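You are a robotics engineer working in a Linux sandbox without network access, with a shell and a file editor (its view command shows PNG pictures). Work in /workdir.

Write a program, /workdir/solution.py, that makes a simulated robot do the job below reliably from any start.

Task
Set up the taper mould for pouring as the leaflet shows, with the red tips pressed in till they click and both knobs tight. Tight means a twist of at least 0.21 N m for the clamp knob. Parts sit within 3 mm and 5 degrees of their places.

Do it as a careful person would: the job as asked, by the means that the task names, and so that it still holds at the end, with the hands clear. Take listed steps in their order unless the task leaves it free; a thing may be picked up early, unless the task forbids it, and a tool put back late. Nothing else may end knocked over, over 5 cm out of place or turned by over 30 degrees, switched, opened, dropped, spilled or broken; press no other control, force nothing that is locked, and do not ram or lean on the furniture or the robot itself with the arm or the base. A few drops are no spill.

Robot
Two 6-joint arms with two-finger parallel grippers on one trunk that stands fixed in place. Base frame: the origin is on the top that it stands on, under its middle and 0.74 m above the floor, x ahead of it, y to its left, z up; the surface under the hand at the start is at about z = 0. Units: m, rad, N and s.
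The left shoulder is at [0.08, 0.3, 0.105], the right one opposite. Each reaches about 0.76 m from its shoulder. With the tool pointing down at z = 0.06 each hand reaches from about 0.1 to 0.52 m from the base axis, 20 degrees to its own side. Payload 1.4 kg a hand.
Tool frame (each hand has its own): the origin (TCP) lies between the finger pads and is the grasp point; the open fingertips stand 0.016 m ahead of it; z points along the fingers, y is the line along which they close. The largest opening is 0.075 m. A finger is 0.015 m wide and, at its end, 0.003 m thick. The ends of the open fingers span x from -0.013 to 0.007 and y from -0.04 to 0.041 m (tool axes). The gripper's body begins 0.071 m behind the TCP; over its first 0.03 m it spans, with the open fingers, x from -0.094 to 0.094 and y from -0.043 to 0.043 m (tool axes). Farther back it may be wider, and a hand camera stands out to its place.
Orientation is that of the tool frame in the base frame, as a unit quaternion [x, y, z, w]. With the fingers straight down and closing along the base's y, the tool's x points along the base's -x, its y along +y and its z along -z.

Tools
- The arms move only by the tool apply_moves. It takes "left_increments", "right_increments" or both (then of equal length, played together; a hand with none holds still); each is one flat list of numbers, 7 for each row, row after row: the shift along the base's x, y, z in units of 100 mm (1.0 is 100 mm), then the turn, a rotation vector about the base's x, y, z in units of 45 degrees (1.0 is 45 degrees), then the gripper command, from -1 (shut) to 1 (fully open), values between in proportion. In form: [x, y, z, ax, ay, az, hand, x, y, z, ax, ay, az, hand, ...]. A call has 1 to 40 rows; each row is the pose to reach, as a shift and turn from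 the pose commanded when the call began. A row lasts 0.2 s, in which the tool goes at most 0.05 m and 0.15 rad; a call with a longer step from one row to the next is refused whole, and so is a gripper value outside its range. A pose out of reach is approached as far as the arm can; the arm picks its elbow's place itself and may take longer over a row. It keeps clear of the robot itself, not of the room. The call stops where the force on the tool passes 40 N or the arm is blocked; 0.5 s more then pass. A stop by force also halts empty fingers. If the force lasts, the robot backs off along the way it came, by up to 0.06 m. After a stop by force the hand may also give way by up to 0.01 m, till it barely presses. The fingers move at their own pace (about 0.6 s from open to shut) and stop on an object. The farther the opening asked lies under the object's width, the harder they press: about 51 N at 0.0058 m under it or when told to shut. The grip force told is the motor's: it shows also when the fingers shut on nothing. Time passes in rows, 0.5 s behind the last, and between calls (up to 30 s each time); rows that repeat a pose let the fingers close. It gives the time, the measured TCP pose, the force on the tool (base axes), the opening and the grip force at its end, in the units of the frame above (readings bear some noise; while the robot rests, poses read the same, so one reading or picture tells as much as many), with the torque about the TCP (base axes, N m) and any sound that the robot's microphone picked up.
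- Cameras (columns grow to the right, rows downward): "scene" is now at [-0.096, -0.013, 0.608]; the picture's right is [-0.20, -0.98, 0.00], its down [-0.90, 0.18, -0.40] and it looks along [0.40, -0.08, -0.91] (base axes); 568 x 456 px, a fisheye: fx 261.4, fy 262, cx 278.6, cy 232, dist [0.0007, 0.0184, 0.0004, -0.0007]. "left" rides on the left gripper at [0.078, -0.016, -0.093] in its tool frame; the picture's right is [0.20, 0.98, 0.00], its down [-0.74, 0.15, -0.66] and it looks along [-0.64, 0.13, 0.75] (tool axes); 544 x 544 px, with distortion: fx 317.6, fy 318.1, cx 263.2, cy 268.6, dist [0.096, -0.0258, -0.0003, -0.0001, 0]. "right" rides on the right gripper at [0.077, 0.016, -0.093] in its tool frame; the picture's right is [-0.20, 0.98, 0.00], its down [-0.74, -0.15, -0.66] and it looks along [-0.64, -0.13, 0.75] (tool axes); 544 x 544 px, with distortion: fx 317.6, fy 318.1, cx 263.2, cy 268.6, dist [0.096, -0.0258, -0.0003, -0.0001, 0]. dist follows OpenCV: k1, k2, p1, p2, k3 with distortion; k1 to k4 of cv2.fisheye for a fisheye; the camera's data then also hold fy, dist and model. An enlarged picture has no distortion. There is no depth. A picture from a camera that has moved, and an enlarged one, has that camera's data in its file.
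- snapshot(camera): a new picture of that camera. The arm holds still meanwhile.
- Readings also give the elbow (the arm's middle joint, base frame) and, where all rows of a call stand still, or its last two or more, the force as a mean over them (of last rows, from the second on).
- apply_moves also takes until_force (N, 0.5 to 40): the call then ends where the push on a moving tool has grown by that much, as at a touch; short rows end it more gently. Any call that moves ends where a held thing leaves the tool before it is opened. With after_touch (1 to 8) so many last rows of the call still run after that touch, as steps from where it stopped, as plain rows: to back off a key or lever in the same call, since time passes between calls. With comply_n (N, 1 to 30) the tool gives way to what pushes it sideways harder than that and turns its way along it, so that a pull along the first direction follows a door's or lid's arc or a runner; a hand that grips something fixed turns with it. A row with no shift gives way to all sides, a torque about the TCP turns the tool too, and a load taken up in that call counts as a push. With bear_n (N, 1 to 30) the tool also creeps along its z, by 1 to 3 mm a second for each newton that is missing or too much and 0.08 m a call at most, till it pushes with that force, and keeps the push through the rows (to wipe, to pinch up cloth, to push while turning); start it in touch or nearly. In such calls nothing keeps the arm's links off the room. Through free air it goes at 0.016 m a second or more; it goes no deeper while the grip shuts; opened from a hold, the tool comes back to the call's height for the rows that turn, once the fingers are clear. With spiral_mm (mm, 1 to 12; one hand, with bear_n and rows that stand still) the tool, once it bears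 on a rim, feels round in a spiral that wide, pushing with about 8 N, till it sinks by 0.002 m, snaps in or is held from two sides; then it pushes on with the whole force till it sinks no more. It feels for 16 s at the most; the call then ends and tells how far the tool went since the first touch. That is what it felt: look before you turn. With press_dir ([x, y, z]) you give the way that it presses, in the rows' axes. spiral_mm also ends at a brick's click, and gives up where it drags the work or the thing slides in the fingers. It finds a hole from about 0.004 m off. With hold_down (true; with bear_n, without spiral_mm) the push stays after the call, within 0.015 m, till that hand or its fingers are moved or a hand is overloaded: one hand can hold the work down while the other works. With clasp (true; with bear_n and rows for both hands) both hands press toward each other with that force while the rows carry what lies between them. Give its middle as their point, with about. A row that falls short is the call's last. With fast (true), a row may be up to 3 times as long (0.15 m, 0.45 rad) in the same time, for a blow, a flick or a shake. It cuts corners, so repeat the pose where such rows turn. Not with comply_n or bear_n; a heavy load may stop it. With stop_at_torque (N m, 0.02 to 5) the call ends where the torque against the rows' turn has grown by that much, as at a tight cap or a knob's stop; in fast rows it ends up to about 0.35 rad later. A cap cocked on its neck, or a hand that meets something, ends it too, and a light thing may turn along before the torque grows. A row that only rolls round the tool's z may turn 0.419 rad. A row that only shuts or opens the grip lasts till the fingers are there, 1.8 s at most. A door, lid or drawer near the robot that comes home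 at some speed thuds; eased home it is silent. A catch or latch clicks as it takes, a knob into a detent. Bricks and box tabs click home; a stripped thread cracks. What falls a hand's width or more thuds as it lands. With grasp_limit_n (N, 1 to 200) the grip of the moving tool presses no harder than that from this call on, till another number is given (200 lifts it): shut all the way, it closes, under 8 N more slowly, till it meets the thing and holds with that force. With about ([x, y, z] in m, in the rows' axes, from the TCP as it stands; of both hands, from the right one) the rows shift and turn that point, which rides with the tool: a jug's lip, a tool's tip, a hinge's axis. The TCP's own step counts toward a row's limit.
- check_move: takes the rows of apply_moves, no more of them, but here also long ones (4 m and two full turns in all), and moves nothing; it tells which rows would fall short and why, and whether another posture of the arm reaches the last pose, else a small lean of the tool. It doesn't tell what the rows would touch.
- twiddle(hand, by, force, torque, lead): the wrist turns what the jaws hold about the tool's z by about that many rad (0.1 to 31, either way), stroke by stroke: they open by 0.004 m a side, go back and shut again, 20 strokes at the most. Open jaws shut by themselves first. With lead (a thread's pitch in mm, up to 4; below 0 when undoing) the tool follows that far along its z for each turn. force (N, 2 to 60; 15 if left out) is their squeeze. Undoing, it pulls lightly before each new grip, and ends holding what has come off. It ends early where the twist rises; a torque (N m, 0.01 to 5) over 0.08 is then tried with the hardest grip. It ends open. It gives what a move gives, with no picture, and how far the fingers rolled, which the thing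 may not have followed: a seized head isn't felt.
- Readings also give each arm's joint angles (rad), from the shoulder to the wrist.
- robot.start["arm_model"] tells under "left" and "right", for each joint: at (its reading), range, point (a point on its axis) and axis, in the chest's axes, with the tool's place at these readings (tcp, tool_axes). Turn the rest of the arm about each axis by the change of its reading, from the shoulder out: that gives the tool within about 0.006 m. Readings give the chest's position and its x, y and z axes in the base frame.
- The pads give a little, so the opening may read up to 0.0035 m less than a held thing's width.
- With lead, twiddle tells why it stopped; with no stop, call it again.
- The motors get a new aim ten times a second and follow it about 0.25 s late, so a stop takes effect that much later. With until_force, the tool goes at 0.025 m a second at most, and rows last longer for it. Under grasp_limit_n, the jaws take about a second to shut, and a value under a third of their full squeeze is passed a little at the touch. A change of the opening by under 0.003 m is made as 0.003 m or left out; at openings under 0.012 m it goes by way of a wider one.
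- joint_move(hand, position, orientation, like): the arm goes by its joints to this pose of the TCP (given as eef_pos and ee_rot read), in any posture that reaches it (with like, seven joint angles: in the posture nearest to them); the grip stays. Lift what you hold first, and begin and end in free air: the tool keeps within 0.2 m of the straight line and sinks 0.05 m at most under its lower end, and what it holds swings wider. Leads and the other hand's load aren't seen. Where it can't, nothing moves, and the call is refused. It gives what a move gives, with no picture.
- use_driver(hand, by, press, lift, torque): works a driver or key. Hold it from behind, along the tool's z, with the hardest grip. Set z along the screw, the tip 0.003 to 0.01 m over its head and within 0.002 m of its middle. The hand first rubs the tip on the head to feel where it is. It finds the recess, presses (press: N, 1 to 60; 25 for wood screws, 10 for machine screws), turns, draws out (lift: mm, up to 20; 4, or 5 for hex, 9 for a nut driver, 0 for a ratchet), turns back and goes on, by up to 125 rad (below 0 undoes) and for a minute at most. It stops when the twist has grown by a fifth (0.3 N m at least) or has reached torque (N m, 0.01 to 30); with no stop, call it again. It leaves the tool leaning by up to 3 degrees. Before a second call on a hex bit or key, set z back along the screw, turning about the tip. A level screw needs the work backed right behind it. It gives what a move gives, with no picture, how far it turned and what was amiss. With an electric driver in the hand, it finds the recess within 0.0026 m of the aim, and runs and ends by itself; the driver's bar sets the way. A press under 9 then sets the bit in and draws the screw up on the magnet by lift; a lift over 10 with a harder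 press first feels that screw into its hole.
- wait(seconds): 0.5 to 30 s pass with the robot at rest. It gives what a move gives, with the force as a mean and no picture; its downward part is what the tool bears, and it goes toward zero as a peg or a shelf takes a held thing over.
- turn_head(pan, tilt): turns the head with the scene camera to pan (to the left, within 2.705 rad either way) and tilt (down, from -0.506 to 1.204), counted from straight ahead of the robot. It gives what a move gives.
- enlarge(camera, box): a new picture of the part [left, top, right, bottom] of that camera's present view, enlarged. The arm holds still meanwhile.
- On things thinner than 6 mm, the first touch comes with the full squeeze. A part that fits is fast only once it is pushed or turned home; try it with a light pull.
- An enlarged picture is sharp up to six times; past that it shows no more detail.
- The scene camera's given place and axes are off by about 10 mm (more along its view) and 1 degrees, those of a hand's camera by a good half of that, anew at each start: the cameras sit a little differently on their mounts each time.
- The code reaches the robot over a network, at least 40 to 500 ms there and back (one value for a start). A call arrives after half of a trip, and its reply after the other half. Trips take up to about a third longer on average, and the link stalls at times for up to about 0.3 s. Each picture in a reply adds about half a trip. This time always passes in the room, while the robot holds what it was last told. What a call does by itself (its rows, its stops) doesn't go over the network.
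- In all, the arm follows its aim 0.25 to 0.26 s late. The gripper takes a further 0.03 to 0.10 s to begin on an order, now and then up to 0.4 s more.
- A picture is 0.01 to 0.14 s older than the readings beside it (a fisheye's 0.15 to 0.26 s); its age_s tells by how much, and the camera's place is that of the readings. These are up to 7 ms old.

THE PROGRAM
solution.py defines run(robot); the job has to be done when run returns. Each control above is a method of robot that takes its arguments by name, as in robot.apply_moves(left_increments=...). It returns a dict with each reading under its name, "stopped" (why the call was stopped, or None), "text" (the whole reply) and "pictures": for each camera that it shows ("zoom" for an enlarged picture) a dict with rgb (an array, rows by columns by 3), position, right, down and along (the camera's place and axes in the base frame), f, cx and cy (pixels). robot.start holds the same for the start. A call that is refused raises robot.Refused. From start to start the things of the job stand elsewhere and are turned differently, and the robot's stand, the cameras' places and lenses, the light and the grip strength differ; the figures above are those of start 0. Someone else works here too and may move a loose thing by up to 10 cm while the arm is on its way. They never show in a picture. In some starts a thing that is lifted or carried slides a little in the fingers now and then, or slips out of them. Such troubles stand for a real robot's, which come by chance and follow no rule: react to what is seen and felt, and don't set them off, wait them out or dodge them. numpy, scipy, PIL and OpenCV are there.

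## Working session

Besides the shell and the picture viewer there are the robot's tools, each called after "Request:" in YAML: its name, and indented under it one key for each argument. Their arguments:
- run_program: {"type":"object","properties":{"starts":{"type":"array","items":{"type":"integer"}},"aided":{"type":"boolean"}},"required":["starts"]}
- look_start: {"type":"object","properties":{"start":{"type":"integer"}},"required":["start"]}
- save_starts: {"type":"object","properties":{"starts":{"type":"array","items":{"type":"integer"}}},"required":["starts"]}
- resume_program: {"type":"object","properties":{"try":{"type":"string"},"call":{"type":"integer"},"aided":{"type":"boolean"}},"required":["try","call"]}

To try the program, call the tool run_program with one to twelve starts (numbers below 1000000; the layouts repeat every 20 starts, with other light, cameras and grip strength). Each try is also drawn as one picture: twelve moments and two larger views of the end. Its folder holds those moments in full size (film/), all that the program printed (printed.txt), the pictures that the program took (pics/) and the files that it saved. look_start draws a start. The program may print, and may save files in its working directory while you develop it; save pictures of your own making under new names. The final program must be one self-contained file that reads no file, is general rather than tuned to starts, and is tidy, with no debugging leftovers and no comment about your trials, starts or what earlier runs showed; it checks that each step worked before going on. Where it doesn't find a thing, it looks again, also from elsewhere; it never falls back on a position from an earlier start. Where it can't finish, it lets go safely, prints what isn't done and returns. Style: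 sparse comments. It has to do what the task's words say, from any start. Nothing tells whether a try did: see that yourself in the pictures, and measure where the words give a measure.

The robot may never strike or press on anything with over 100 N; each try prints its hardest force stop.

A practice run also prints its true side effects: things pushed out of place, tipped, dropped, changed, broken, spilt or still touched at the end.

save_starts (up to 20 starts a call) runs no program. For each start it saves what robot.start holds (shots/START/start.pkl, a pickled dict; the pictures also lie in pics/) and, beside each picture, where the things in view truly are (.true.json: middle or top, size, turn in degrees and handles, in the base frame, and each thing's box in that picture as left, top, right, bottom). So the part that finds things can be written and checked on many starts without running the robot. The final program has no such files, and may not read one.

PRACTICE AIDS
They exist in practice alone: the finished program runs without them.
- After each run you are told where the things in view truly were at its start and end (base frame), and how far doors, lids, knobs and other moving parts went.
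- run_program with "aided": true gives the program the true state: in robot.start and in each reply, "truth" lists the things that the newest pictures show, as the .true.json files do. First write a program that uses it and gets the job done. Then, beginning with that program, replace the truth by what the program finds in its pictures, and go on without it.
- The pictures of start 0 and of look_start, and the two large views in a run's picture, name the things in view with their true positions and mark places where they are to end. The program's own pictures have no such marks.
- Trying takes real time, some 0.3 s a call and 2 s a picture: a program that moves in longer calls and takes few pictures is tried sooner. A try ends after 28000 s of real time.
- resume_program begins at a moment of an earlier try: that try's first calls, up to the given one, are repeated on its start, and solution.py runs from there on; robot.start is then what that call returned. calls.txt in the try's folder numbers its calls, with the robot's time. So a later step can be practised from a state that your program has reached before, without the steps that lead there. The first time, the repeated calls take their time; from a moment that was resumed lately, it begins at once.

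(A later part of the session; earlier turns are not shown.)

```bash
cd /workdir && ls src dev && wc -l src/* && cat src/7_job*
```

```text
dev:
__pycache__
_sol.py
a7.py
base005.pkl
build.py
calls.py
carve.py
e1.py
e2.py
e3.py
ed.py
fake.py
hooks.py
hull-1.npy
hull1.npy
l1.txt
l2.txt
layouts.pkl
m_base.py
m_base2.py
m_fing.py
m_k.py
m_k2.py
m_k3.py
m_kin.py
m_kin2.py
m_kin3.py
m_knob.py
m_knob2.py
m_parts.py
m_ramp.py
m_self.py
m_self2.py
meas.py
mk_layouts.py
p1.txt
probe.py
rec.py
replay.py
res.py
s1.txt
simple.py
slides.py
slips.py
t1.py
t_20.py
t_30.py
t_a.py
t_balls.py
t_balls2.py
t_c.py
t_c2.py
t_f.py
t_f2.py
t_f3.py
t_f4.py
t_find.py
t_k.py
t_l.py
t_m.py
t_p.py
t_p2.py
t_pl.py
t_s.py
tr.py
truth.py
views.py
x.py
y.py

src:
1_geo.py
2_parts.py
3_vision.py
4_arm.py
5_room.py
6_find.py
7_job.py
   218 src/1_geo.py
   236 src/2_parts.py
   279 src/3_vision.py
   180 src/4_arm.py
   309 src/5_room.py
   258 src/6_find.py
   690 src/7_job.py
  2170 total


# ---------------------------------------------------------------- choosing grips

LEANS = np.array([-20, -10, 0, 10, 20, 30, 38, 46, 54, 63, 75]) * DEG
SLANTS = np.array([-36, -30, -22, -10, 5, 20, 35]) * DEG
RIGHTING = {TIP: 66 * DEG, KNOB: 66 * DEG, TUBE: 90 * DEG}
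BACK, HOVER = 0.035, 0.009
ROOMY, SNUG = 0.016, 0.008
LOBE = KNOB.period
DEAR = 8


def grips(body):
    """Tool poses in a part's frame, each with what speaks against it."""
    kind, tilt, found = body.kind, tilt_of(body.T), []
    if body.lies():
        for hold, side, lean in itertools.product((kind.core, kind.holds[0]), (1, -1), SLANTS):
            rise = max(13 * MM - at(kind.resting(0, 0, 0, tilt), hold)[2], 0)
            T = aim(hold + rise * spin(1, side * tilt)[2], 0, side * tilt + lean)
            found.append((T, lean ** 2 + 20 * length(hold - kind.core)))
    else:
        for (hold, drawback), lean in itertools.product(zip(kind.holds, kind.drawbacks), LEANS):
            found.append((aim(hold, 0, lean), lean ** 2 + drawback))
    return [(T @ pose(-PAD), cost) for T, cost in found]


def rate_grips(room, arm, body, T, tools, lift, opening, pitch, press=0):
    """For each tool pose in the part's frame, its best turn about the part's axis: the cost, the angle and the postures."""
    best, options, postures = [(math.inf, 0.0, [])] * len(tools), [], []
    pitch = math.pi if body.kind.long or abs(T[2, 2]) < 0.97 else pitch
    for (k, G), turn in itertools.product(enumerate(tools), np.arange(0, 6.28, pitch)):
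        tool = T @ flat(0, 0, 0, turn) @ G
        poses = [shifted(tool, lift * UP), tool, backed(tool, BACK)]
        strokes = [turned(tool, a * LOBE * UP, T[:3, 3]) for a in (-0.6, 0.6, -1.1, 1.1) if body.kind is KNOB and T[2, 3] > 0.1]
        qs = list(itertools.takewhile(lambda q: q is not None, (arm.ik(P, 0.04) for P in poses + strokes[:2])))
        if len(qs) == len(poses + strokes[:2]):
            options.append((k, turn, any(arm.ik(P, 0.04) is None for P in strokes[2:])))
            postures.append(qs)
    if not options:
        return best
    Q = np.array(postures)
    d = room.clearance(arm, Q.reshape(-1, 6), opening, body).reshape(*Q.shape[:2], -1).min(1)
    margin = np.minimum(Q - arm.low, arm.high - Q).min(1)
    margin[:, 2] = np.minimum(margin[:, 2], (Q[..., 2].min(1) - CRANK) / 2.5)
    near, give = (1 - ramp(d, 0, 0.016)) ** 2, arm.leverage(Q[:, 1:2]) * press / STIFFNESS
    cost = 2 * near.max(1) + 0.3 * near.sum(1) + 3000 * np.maximum(-d.min(1), 0)
    cost += 2 * ((1 - ramp(margin, 0.04, 0.5)) ** 2).sum(1) + 0.5 * (Q[:, 1, 4] - math.pi / 2) ** 2 + 0.1 * Q[:, 1, 5] ** 2
    cost += (length(give[:, 0, 3:]) / (10 * DEG)) ** 2.5
    Q = np.concatenate([Q, Q[:, 1:2] - give], 1)
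    cost += 6 * room.risk(arm, Q.reshape(-1, 6)).reshape(Q.shape[:2]).max(1)
    for (k, turn, cramped), c, qs in zip(options, np.where(d.min(1) > -2.5 * MM, cost, math.inf), Q):
        if c + 2 * cramped < best[k][0]:
            best[k] = c + 2 * cramped, turn, qs
    return best


def rate_picks(room, arm, body, tools):
    return rate_grips(room, arm, body, body.world(), tools, body.kind.draw, body.kind.width + ROOMY, body.kind.period or 15 * DEG)


def rate_places(room, arm, body, goal, tools, ledge, press):
    return rate_grips(room, arm, body, goal, tools, ledge + HOVER + 5 * MM, body.kind.width + SNUG, 10 * DEG, press)


def plan(room, body, goal, ledge, press):
    """The cost, the arm and the grip that suit best both where the part is and where it goes."""
    tools, costs = zip(*grips(body))
    for _ in range(12):
        choices = []
        for arm in room.arms:
            picks, places = rate_picks(room, arm, body, tools), rate_places(room, arm, body, goal, tools, ledge, press)
            whims = room.rng.exponential(0.7 * min(body.failures, 3), len(tools))
            choices += [(cost + pick[0] + 1.5 * place[0] + whim, arm, flat(0, 0, 0, pick[1]) @ G, [*pick[2], *place[2]])
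                        for G, cost, pick, place, whim in zip(tools, costs, picks, places, whims)]
        cost, arm, G, postures = min(choices, key=lambda choice: choice[0])
        if cost == math.inf or room.allows(arm, np.array(postures)):
            return cost, arm, G
    return math.inf, arm, G


# ---------------------------------------------------------------- putting a part in

CREEP = doubt(0.8, 0.3, 0.8, 0.3, 0.8, 0.3)
# A knob's drop for a radian, the height at which it is just clear of the trough, and the twist to read (N m).
SINK, LOOSE, TIGHT = 1.25 * MM / (2 * math.pi), 123.9 * MM, 0.45


class Way:
    """The straight way of the held part down to a seat on its guide, or on the table."""

    def __init__(self, arm, guide, seat, ledge, press):
        self.arm, self.body, self.guide, self.seat, self.ledge, self.press = arm, arm.held, guide, seat, ledge, press
        yaw, period = yaw_of(inv(self.goal()) @ self.body.world()), self.body.kind.period
        self.seat = seat @ flat(0, 0, 0, yaw - wrap(yaw, period) if period else yaw)

    def goal(self):
        return self.guide.world() @ self.seat if self.guide else self.seat

    def tool(self, height, x=0.0, y=0.0, yaw=0.0):
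        return self.goal() @ flat(x, y, height, yaw) @ inv(self.body.T)

    def miss(self):
        return inv(self.goal()) @ self.body.world()

    def height(self):
        return self.miss()[2, 3]

    def entered(self, least=2.5 * MM):
        depth = self.ledge - self.height()
        return depth > least and length(at(self.miss(), depth * UP)[:2]) < 4 * MM

    def home(self, slack=2 * MM):
        return self.height() < slack and length(at(self.miss(), self.ledge * UP)[:2]) < 4 * MM

    def report(self, what):  # dev
        m, arm = unstep(self.miss()), self.arm  # dev
        note(what, (m[:3] / MM).round(1), (m[3:] / DEG).round(1), "F", arm.reply[arm.hand + "_ft_force"], "Mz", arm.twist(), "gap %.1f" % (arm.gap / MM), sounds(arm.reply), *true_of(self.body))  # dev

    def hover(self, gap=HOVER):
        top = self.ledge + gap
        lifted = shifted(self.arm.world(), max(top - self.height(), 0) * UP)
        self.arm.line(lifted, self.tool(top + 0.45 * gap), self.tool(top), pace=0.003, thrust=0)

    def land(self):
        """Comes down lightly on the mouth of the hole."""
        self.arm.line(self.tool(self.ledge - (2 if self.body.kind is TIP else 4) * MM), pace=0.002, thrust=0)
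        self.report("  land")  # dev

    def lower(self):
        """Goes down, pressing as hard as the part resists, till it is home or stuck."""
        arm, force, stride, stalls = self.arm, 0.0, 8 * MM, 0
        for _ in range(30):
            before = self.height()
            goal = min(max(before - stride, -3 * MM), before - 3 * MM)
            ran = arm.line(self.tool(goal), pace=0.003, thrust=force)
            self.report("  lower %.0f" % force)  # dev
            gained = before - self.height()
            stalls += self.height() < 1.5 * MM and gained < MM
            force = max(force + max(0.7 * (self.height() - goal) / MM, 2.5 if gained < MM else -4), 0)
            stride = np.clip(1.5 * gained, 4 * MM, 0.016)
            if not ran or force > self.press or stalls > (self.body.kind is TUBE) or self.height() < -7 * MM or not arm.holds():
                break
        arm.relax()

    def click(self):
        """Grips harder and presses till the part snaps in. Tells whether that was heard."""
        arm = self.arm
        arm.grip(30)
        for share in (0.4, 0.62, 0.82, 1.0):
            ran = arm.line(self.tool(0), thrust=share * self.press)
            self.report("  press %.0f" % (share * self.press))  # dev
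            clicked = arm.heard("snap", "click")
            if clicked or not ran:
                break
        arm.relax()
        arm.grip(self.body.kind.squeeze)
        return clicked

    def feel(self):
        """Feels round for the hole under a light push."""
        height, turns = self.height() - 2 * MM, np.linspace(0, 6 * math.pi, 34)
        self.arm.line(*[self.tool(height, r * math.cos(a), r * math.sin(a), self.body.kind.long * 5 * r * math.sin(1.6 * a))
                        for a, r in zip(turns, np.linspace(0.5, 2.5, 34) * MM)], self.tool(height), thrust=2.5)
        self.report("felt")  # dev


class Thread:
    """Screws a knob down its post, stroke by stroke, with the hand leaning as it holds it."""

    def __init__(self, room, arm, knob, seat, G):
        self.room, self.arm, self.knob, self.seat = room, arm, knob, seat
        self.G = shifted(G, KNOB.holds[0] - at(G, PAD))
        low, high = self.leeway(-1), self.leeway(1)
        stroke = min(high - low, LOBE * np.clip((high - low + 0.15) // LOBE, 1, 3))
        self.end = np.clip(-stroke / 2, low, high - stroke)
        self.start = self.end + stroke
        note("strokes", low / DEG, high / DEG, stroke / DEG)  # dev

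    def tool(self, yaw):
        return self.room.base.world() @ self.seat @ flat(0, 0, 0, yaw) @ self.G

    def yaw(self):
        return yaw_of(inv(self.room.base.world() @ self.seat) @ self.arm.world() @ inv(self.G))

    def leeway(self, side):
        """How far the hand can swing round the post to one side."""
        for yaw in side * np.arange(0, 1.6, 0.05):
            q = self.arm.ik(self.tool(yaw + 0.1 * side), 0.02)
            if q is None or self.room.clearance(self.arm, q[None], KNOB.width + ROOMY, self.knob).min() < -3 * MM:
                break
            if side * yaw > 0.6 * LOBE and self.room.risk(self.arm, q[None])[0] > 0.3:
                break
        return yaw

    def turn(self, start, end, pace, **options):
        yaws = np.linspace(start, end, 2 + int(abs(end - start) / pace))[1:]
        return self.arm.follow([self.arm.reach(self.tool(yaw)) for yaw in yaws], 0, **options)

    def engage(self, way, back):
        """Turns the held knob back that far and then on, pressing lightly. Tells whether it then resists a pull."""
        arm, yaws = self.arm, np.r_[np.arange(0, back, 0.13), np.arange(back, self.end, -0.13), self.end]
        arm.follow([arm.reach(way.tool(0, yaw=yaw)) for yaw in yaws], 2.5)
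        way.report("engage")  # dev
        before = way.height()
        arm.line(way.tool(before + 6 * MM, yaw=self.end), pace=0.002, thrust=0)
        way.report("pull")  # dev
        rise = way.height() - before
        arm.line(way.tool(before, yaw=self.end), pace=0.003, thrust=0)
        return rise < 3.5 * MM

    def sink(self, start):
        """Takes in how far a stroke from that angle has brought the knob down."""
        angle = self.yaw() - start
        self.seat = shifted(self.seat, SINK * angle * UP)
        self.knob.put(flat(*self.seat[:3, 3], yaw_of(self.knob.T) + angle), spread(0.2, 6, 0.1, 0.3), self.room.base)

    def watch(self):
        """Checks that the knob has sunk as reckoned."""
        room, knob = self.room, self.knob
        view = room.look(self.arm.camera, [room.base.corners(), knob.corners()])
        room.check(self.arm.camera, room.base, spread(2, 1, 0.1, 0.1), view=view)
        knob.loosen(spread(0.3, 10, 3, 0.5))
        room.check(self.arm.camera, knob, stricter=0.15)
        note("  knob at", knob.T[:3, 3] / MM, "reckoned", self.seat[2, 3] / MM)  # dev
        if abs(knob.T[2, 3] - self.seat[2, 3]) > 2.5 * MM:
            self.seat[2, 3] = min(knob.T[2, 3], KNOB.seats[0][2])

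    def tighten(self):
        """Grips hard and goes on in small steps. Tells whether the twist is there."""
        arm, yaw, easy = self.arm, self.yaw(), 0
        arm.grip(60)
        while yaw > self.end and easy < 4 and arm.twist() < TIGHT:
            yaw -= (0.6 + 7 * np.clip(TIGHT - arm.twist(), 0, 0.35)) * DEG
            arm.follow([arm.reach(self.tool(yaw))] * 2, 0)
            note("  tighten %.1f %.1f" % (yaw / DEG, self.yaw() / DEG), arm.twist(), arm.gap / MM, sounds(arm.reply))  # dev
            easy += arm.twist() < 0.15
        tight = arm.twist() >= TIGHT
        arm.relax()
        return tight

    def screw(self):
        """Goes on till the knob is tight, but stays near the other's height, so that the trough isn't tipped."""
        arm, knob, top = self.arm, self.knob, self.seat[2, 3]
        other = next(body for body in self.room.parts[KNOB] if body is not knob)
        floor = min(other.T[2, 3], top) - 1.2 * MM if other.seated else LOOSE
        for count in range(int(60 / max(self.start - self.end, 0.5))):
            arm.opening, left = KNOB.width + 0.012, (self.seat[2, 3] - floor) / SINK
            if knob.sure or left < 0.2:
                break
            self.turn(self.yaw(), self.start, 0.14)
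            if count % 5 == 1:
                self.watch()
            arm.opening, pace = 0.0, 0.14 if self.seat[2, 3] > LOOSE + 0.2 * MM else 0.055
            free = self.turn(self.start, max(self.end, self.start - left), pace, stop_at_torque=0.2, grasp_limit_n=30)
            note("stroke", count, "z %.2f yaw %.0f" % (self.seat[2, 3] / MM, self.yaw() / DEG), arm.reply[arm.hand + "_ft_force"], arm.twist(), arm.gap / MM, sounds(arm.reply), *true_of(knob))  # dev
            if arm.gap < KNOB.width - 5 * MM:
                knob.seated = False
                knob.lose()
                raise Trouble("the knob has come off its post")
            knob.sure = not free and self.tighten()
            self.sink(self.start)
        other.sure &= top - self.seat[2, 3] < 25 * DEG * SINK
        note("SCREWED", knob.sure, self.seat[2, 3] / MM, "turned", (top - self.seat[2, 3]) / SINK / DEG)  # dev
        arm.opening = KNOB.width + 0.012
        self.turn(self.yaw(), 0, 0.14)
        arm.let_go(arm.opening, BACK)


# ---------------------------------------------------------------- the job

class Job:
    def __init__(self, robot):
        self.robot, self.room = robot, Room(robot)
        self.finder, self.origin, self.part, self.patience = Finder(self.room), None, None, 0

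    def begin(self):
        for arm in self.room.arms:
            arm.follow(np.linspace(arm.posture(), PARK, 19)[1:])
        self.room.turn_head(0.0, 1.1)
        self.finder.search((BASE, BLOCK, RACK) + ORDER)
        state(self.room)  # dev
        for arm in self.room.arms:
< truncated lines 372-463 >
...nsert(self, way):
        """Gets the held part as far in as it will go. Tells whether it is home."""
        kind, clicked = way.body.kind, False
        for again in range(4):
            if not way.entered():
                way.hover(2 * MM if again and kind is TUBE else HOVER)  # a wedged tube would lift the brace
            if not self.sight(way) and not way.entered():
                raise Trouble(f"the {kind.name} or its place is not seen")
            way.report("hover")  # dev
            if not way.entered():
                way.land()
            if kind is TIP:
                clicked = way.click()
            else:
                way.lower()
                if way.height() > 2.5 * MM and way.arm.holds():
                    way.feel()
                    way.lower()
            way.body.loosen(way.arm.play(CREEP))
            self.sight(way)
            way.report("down")  # dev
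            if clicked or way.home():
                return clicked or kind is not TIP
        if not way.entered(1.2 * MM if kind is TUBE else 2.5 * MM):
            way.hover()
            self.put_down(way.arm)
            raise Trouble(f"the {kind.name} doesn't go in")
        return False

    def release(self, way):
        way.body.attach(way.guide)
        way.arm.held = None
        way.arm.let_go(way.body.kind.width + SNUG, BACK)

    def place(self, arm, guide, seat):
        room, body, kind = self.room, arm.held, arm.held.kind
        way = Way(arm, guide, seat, kind.ledge, kind.press)
        if not way.entered():
            way = self.carry(arm, guide, seat, kind.ledge, kind.press)
        if way is None:
            self.put_down(arm)
            raise Trouble(f"the {kind.name} can't be put in as it is held")
        if kind is KNOB:
            return self.screw_on(way)
        home = self.insert(way)
        self.release(way)
        body.loosen(spread(1, 1, 2))
        seen = any(room.check(camera, body, spread(2, 2, 6)) for camera in (arm.camera, room.scene))
        way.report("released")  # dev
        if not (home or way.home(2.5 * MM)):
            raise Trouble(f"the {kind.name} is not right down")
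        note("SEATED", kind.name, "" if seen else "UNSEEN")  # dev
        self.seat(body, way.seat, guide)

    def seat(self, body, seat, guide):
        body.put(seat, spread(body.kind.play, 0.1, 0.3, 0.1), guide)
        body.seated = True

    def screw_on(self, way):
        thread = Thread(self.room, way.arm, way.body, way.seat, inv(way.body.T))
        for back in (0, thread.start, thread.start):
            self.insert(way)
            if thread.engage(way, back):
                break
        self.seat(way.body, way.seat @ flat(0, 0, 0, back), way.guide)
        way.arm.held = None
        thread.sink(back)
        thread.screw()

    def clamp(self):
        """Tightens the higher of the knobs that may still give."""
        room = self.room
        self.part = knob = max((body for body in room.parts[KNOB] if not body.sure), key=lambda body: body.T[2, 3])
        place = knob.T[:3, 3].copy()
        cost, arm, G = plan(room, knob, knob.world(), 0, 0)
        note("==== CLAMP", arm.hand, "cost %.1f lean %.0f" % (cost, 180 - tilt_of(G) / DEG), place / MM)  # dev
        if cost == math.inf:
            raise Trouble("the knob is out of reach")
        self.approach(arm, knob, G)
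        Thread(room, arm, knob, flat(*place, yaw_of(knob.T)), G).screw()

    def inspect(self, kind):
        """Looks over the parts from above; one that has come up again is to be pressed home anew."""
        room = self.room
        self.withdraw()
        room.check(room.scene, room.base, NUDGED)
        for body in room.parts[kind]:
            seat = body.T
            body.loosen(spread(0.4, 0.5, 5))
            seen = room.check(room.scene, body)
            body.sure = body.seated = seen is not False and body.T[2, 3] < seat[2, 3] + 3 * MM
            note("INSPECT", kind.name, seen, unstep(inv(seat) @ body.T)[:3] / MM, body.sure, *true_of(body))  # dev
            if body.sure:
                self.seat(body, seat, body.parent)

    def stand(self, arm, holder, T):
        """Stands the held part in a holder or on the table. Tells whether it could."""
        body = arm.held
        way = self.carry(arm, holder, T, body.kind.draw - 8 * MM if holder else 0, 4)
        if not way:
            return False
        way.hover()
        way.lower()
        if holder and not way.entered():
            way.feel()
            way.lower()
            if not way.entered():
                way.hover()
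                return False
        self.release(way)
        body.put(way.seat, spread(1.5, 1.5, 0.1, 0.1), holder)
        return True

    def lay(self, arm, spot):
        """Lets the held part go at a slant on the table, to be looked for anew. Tells whether it could."""
        body, G = arm.held, inv(arm.held.T)
        level = flat(0, 0, 0, math.atan2(G[0, 1], G[1, 1])) @ G
        cost, _, postures = rate_places(self.room, arm, body, spot, [level], 0, 0)[0]
        if cost == math.inf:
            return False
        self.room.travel(arm, postures[0])
        arm.line(arm.fk(postures[1]), pace=0.003, thrust=0)
        arm.held, body.T, body.parent = None, pose(), None
        body.lose()
        arm.let_go(body.kind.width + ROOMY, BACK)
        return True

    def put_down(self, arm, spot=None):
        """Sets the held part on a spot or back where it was, else on the bare table; if need be, askew as it is held."""
        body = arm.held
        places = [self.origin[:2] if spot is None else (None, spot)]
        places += [(None, T) for T in self.room.free_spots(body, PIN.rests[0] * (body.kind is PIN))[:50]]
        for grip, (holder, T) in itertools.product((body.T, self.origin[2]), places):
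            body.T = grip
            if self.lay(arm, T) if toppled(T) else self.stand(arm, holder, T):
                return
        raise Trouble(f"there is no place for the {body.kind.name}")

    def prospect(self, body, goals):
        """What it would cost to bring a part to a goal with the mould at its full height."""
        room, shadow = self.room, self.room.parts[SHADOW][0]
        if ORDER.index(body.kind) > ORDER.index(TUBE):
            shadow.put(room.base.T, spread(0, 0))
        cost = min(plan(room, body, goal, body.kind.ledge, body.kind.press)[0] for goal in goals)
        shadow.known = False
        return cost

    def outlook(self, body, spot, goals):
        """What it would cost to go on from a spot, once the part has come to rest there."""
        kind, was = body.kind, (body.T, body.parent)
        place = (*at(spot, kind.core)[:2], math.atan2(-spot[0, 1], spot[1, 1]))
        tilt = min(kind.rests, key=lambda rest: abs(rest - tilt_of(spot)), default=0)
        body.T, body.parent = kind.resting(*place, tilt), None
        if tilt and kind in RIGHTING:
            cost = DEAR + plan(self.room, body, kind.resting(*place, tilt - RIGHTING[kind]), 0, 0)[0]
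        else:
            cost = self.prospect(body, goals)
        body.T, body.parent = was
        return cost

    def relay(self, body, goals, limit=math.inf):
        """Moves a part to a spot from which a hand can bring it to a goal at less than that cost. Tells whether it did.

        A part that has fallen over is turned toward upright on the way; failing that, it is laid down more handily.
        """
        room, kind, options = self.room, body.kind, []
        tilts = [tilt_of(body.T)] if body.lies() else [0.0] * (kind is not PIN)
        if body.lies() and kind in RIGHTING:
            tilts.insert(0, tilts[0] - RIGHTING[kind])
        for tilt in tilts:
            spots = [] if options else room.free_spots(body, tilt * toppled(spin(1, tilt)))
            for spot in [spots[k] for k in room.rng.permutation(len(spots))[:60]]:
                cost, arm, G = plan(room, body, spot, 0, 0)
                onward = self.outlook(body, spot, goals) if cost < math.inf else math.inf
                options += [(cost + onward, arm, G, spot)] * int(onward < limit)
                if len(options) == 8:
                    break
        if options:
            cost, arm, G, spot = min(options, key=lambda option: option[0])
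            note("==== RELAY", body.kind.name, arm.hand, cost, spot[:2, 3], yaw_of(spot) / DEG, tilt_of(spot) / DEG, "lean %.0f" % (180 - tilt_of(G) / DEG))  # dev
            self.pick(arm, body, G, kind.draw)
            self.put_down(arm, spot)
        return bool(options)

    def make_room(self):
        """Moves aside what the growing mould would put out of reach."""
        room = self.room
        for body in room.parts[TROUGH] + room.parts[KNOB] + room.parts[BRIDGE]:
            under = room.base.world() @ pose(TROUGH.seats[0] * (body.kind is BRIDGE))
            goals = [under @ pose(seat) for seat in body.kind.seats]
            if body.known and self.prospect(body, goals) > 20 and room.base.kind.shape.distance(at(inv(room.base.T), body.corners())).min() < 0.08:
                self.relay(body, goals)

    def pairs(self, kind):
        """Waiting parts and free seats, those on the left first; a part that is half in keeps its seat."""
        room = self.room
        guide, parts = room.parts[kind.guide][0], room.parts[kind]
        waiting = sorted((b for b in parts if b.found() and not b.seated), key=lambda b: (b.parent is not guide, b.failures, -b.middle()[1]))
        seats = sorted(map(pose, kind.seats), key=lambda seat: -(guide.world() @ seat)[1, 3])
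        users = [[b for b in parts if b.found() and b.parent is guide and length(b.T[:2, 3] - seat[:2, 3]) < 0.015] for seat in seats]
        return [(body, seat) for body in waiting for seat, user in zip(seats, users)
                if body in user or not user and body.parent is not guide]

    def fit(self, kind):
        """Brings one part of a kind into place."""
        room = self.room
        self.finder.search([BASE, kind] + [holder for holder in HOLDERS if HOLDERS[holder][0] is kind])
        guide, pairs = room.parts[kind.guide][0], self.pairs(kind)
        if not pairs or not guide.found():
            raise Trouble(f"no {kind.name if guide.found() else guide.kind.name} is found")
        arm = self.busy()
        if arm and arm.held.failures >= self.patience:
            return self.put_down(arm)
        if arm:
            return self.place(arm, guide, next(seat for body, seat in pairs if body is arm.held))
        choices, limit = [], DEAR if kind is TIP else 1e3
        for body, seat in pairs:
            if not choices or best[0] > (limit if body is pairs[0][0] else 1e3):
                choices.append((*plan(room, body, guide.world() @ seat, kind.ledge, kind.press), body, seat))
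                best = min(choices, key=lambda choice: choice[0])
        cost, arm, G, body, seat = best
        note("==== PLAN", kind.name, arm.hand, "cost %.1f lean %.0f" % (cost, 180 - tilt_of(G) / DEG), seat[0, 3])  # dev
        self.part, waiting = body, body.parent is not guide
        if body.lies():
            cost, limit = cost + 2 * DEAR * (kind in RIGHTING), 2 * DEAR
        if cost > limit and waiting and self.relay(body, [guide.world() @ seat], cost - 3):
            return
        if cost == math.inf:
            raise Trouble(f"the {kind.name} is out of reach")
        self.pick(arm, body, G, kind.draw * waiting)
        self.place(arm, guide, seat)

    def lose(self, arm):
        """Takes in that the held part is gone: into its place if it was over that, else perhaps back where it was."""
        body, (holder, T) = arm.held, self.origin[:2]
        note("LOST", body.kind.name, body.middle(), [(t["centre"], t["tilt"]) for t in DEV["rec"].truth if t["name"] == NAMES[body.kind.name]])  # dev
        guide = self.room.parts[body.kind.guide][0]
        over = inv(guide.world()) @ body.world()
        for seat in body.kind.seats:
            if length(over[:2, 3] - seat[:2]) < 8 * MM and not toppled(over):
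                holder, T = guide, flat(*seat, yaw_of(over))
        body.put(T, spread(3, 3, 4 if holder is guide else 0.3, 0.5), holder)
        body.lose()
        arm.held = None

    def withdraw(self):
        """Takes both arms out of the way; only a part that is held stays in the hand."""
        for arm in self.room.arms:
            if arm.held and not arm.holds():
                self.lose(arm)
            if not arm.held and arm.opening == 0:
                arm.relax()
                arm.let_go(arm.gap + 0.012, BACK)
        for arm in sorted(self.room.arms, key=lambda arm: arm.world()[2, 3]):
            self.room.park(arm)

    def attempt(self, action, *args):
        """Does a step; where it fails, clears the view and takes stock."""
        for retry in range(4):
            try:
                if retry:
                    self.withdraw()
                    self.finder.review()
                else:
                    action(*args)
                break
            except (Trouble, self.robot.Refused) as trouble:
                print("Looking again:", trouble)
                note("!!!! TROUBLE", trouble)  # dev
                if self.part:
                    self.part.failures += 1
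        halt() if retry else 0  # dev

    def assemble(self):
        for kind in ORDER:
            parts = self.room.parts[kind]
            if kind is BRACE and not parts[0].seated:
                self.attempt(self.make_room)
            for _ in range(2 * kind.count + 9):
                if self.finder.vain > 2:
                    break
                if not all(body.seated for body in parts):
                    checkpoint(self, kind)  # dev
                    self.attempt(self.fit, kind)
                elif not all(body.sure for body in parts):
                    self.attempt(self.clamp) if kind is KNOB else self.attempt(self.inspect, kind)
            if not all(body.seated for body in parts):
                raise Trouble(f"a {kind.name} could not be fitted")

    def finish(self):
        if self.busy() and self.busy().holds():
            self.put_down(self.busy())
        self.withdraw()
        self.room.check(self.room.scene, self.room.base)  # dev
        state(self.room)  # dev

    def report(self):
        left = [(sum(not body.sure for body in self.room.parts[kind]), kind.name) for kind in ORDER]
        left = ", ".join(f"{count} x {name}" for count, name in left if count)
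        print(f"Not done: {left} still to be fitted." if left else "The mould is set up.")


def run(robot):
    robot = Rec(robot)  # dev
    if resume(robot):  # dev
        return  # dev
    job = Job(robot)
    if "main" in OPT:  # dev
        return globals()[OPT["main"]](job)  # dev
    for stage in (job.begin, job.assemble, job.finish):
        try:
            stage()
        except (Trouble, robot.Refused) as trouble:
            print("Stopped:", trouble)
            note("!!!! STOPPED", trouble)  # dev
    job.report()
```

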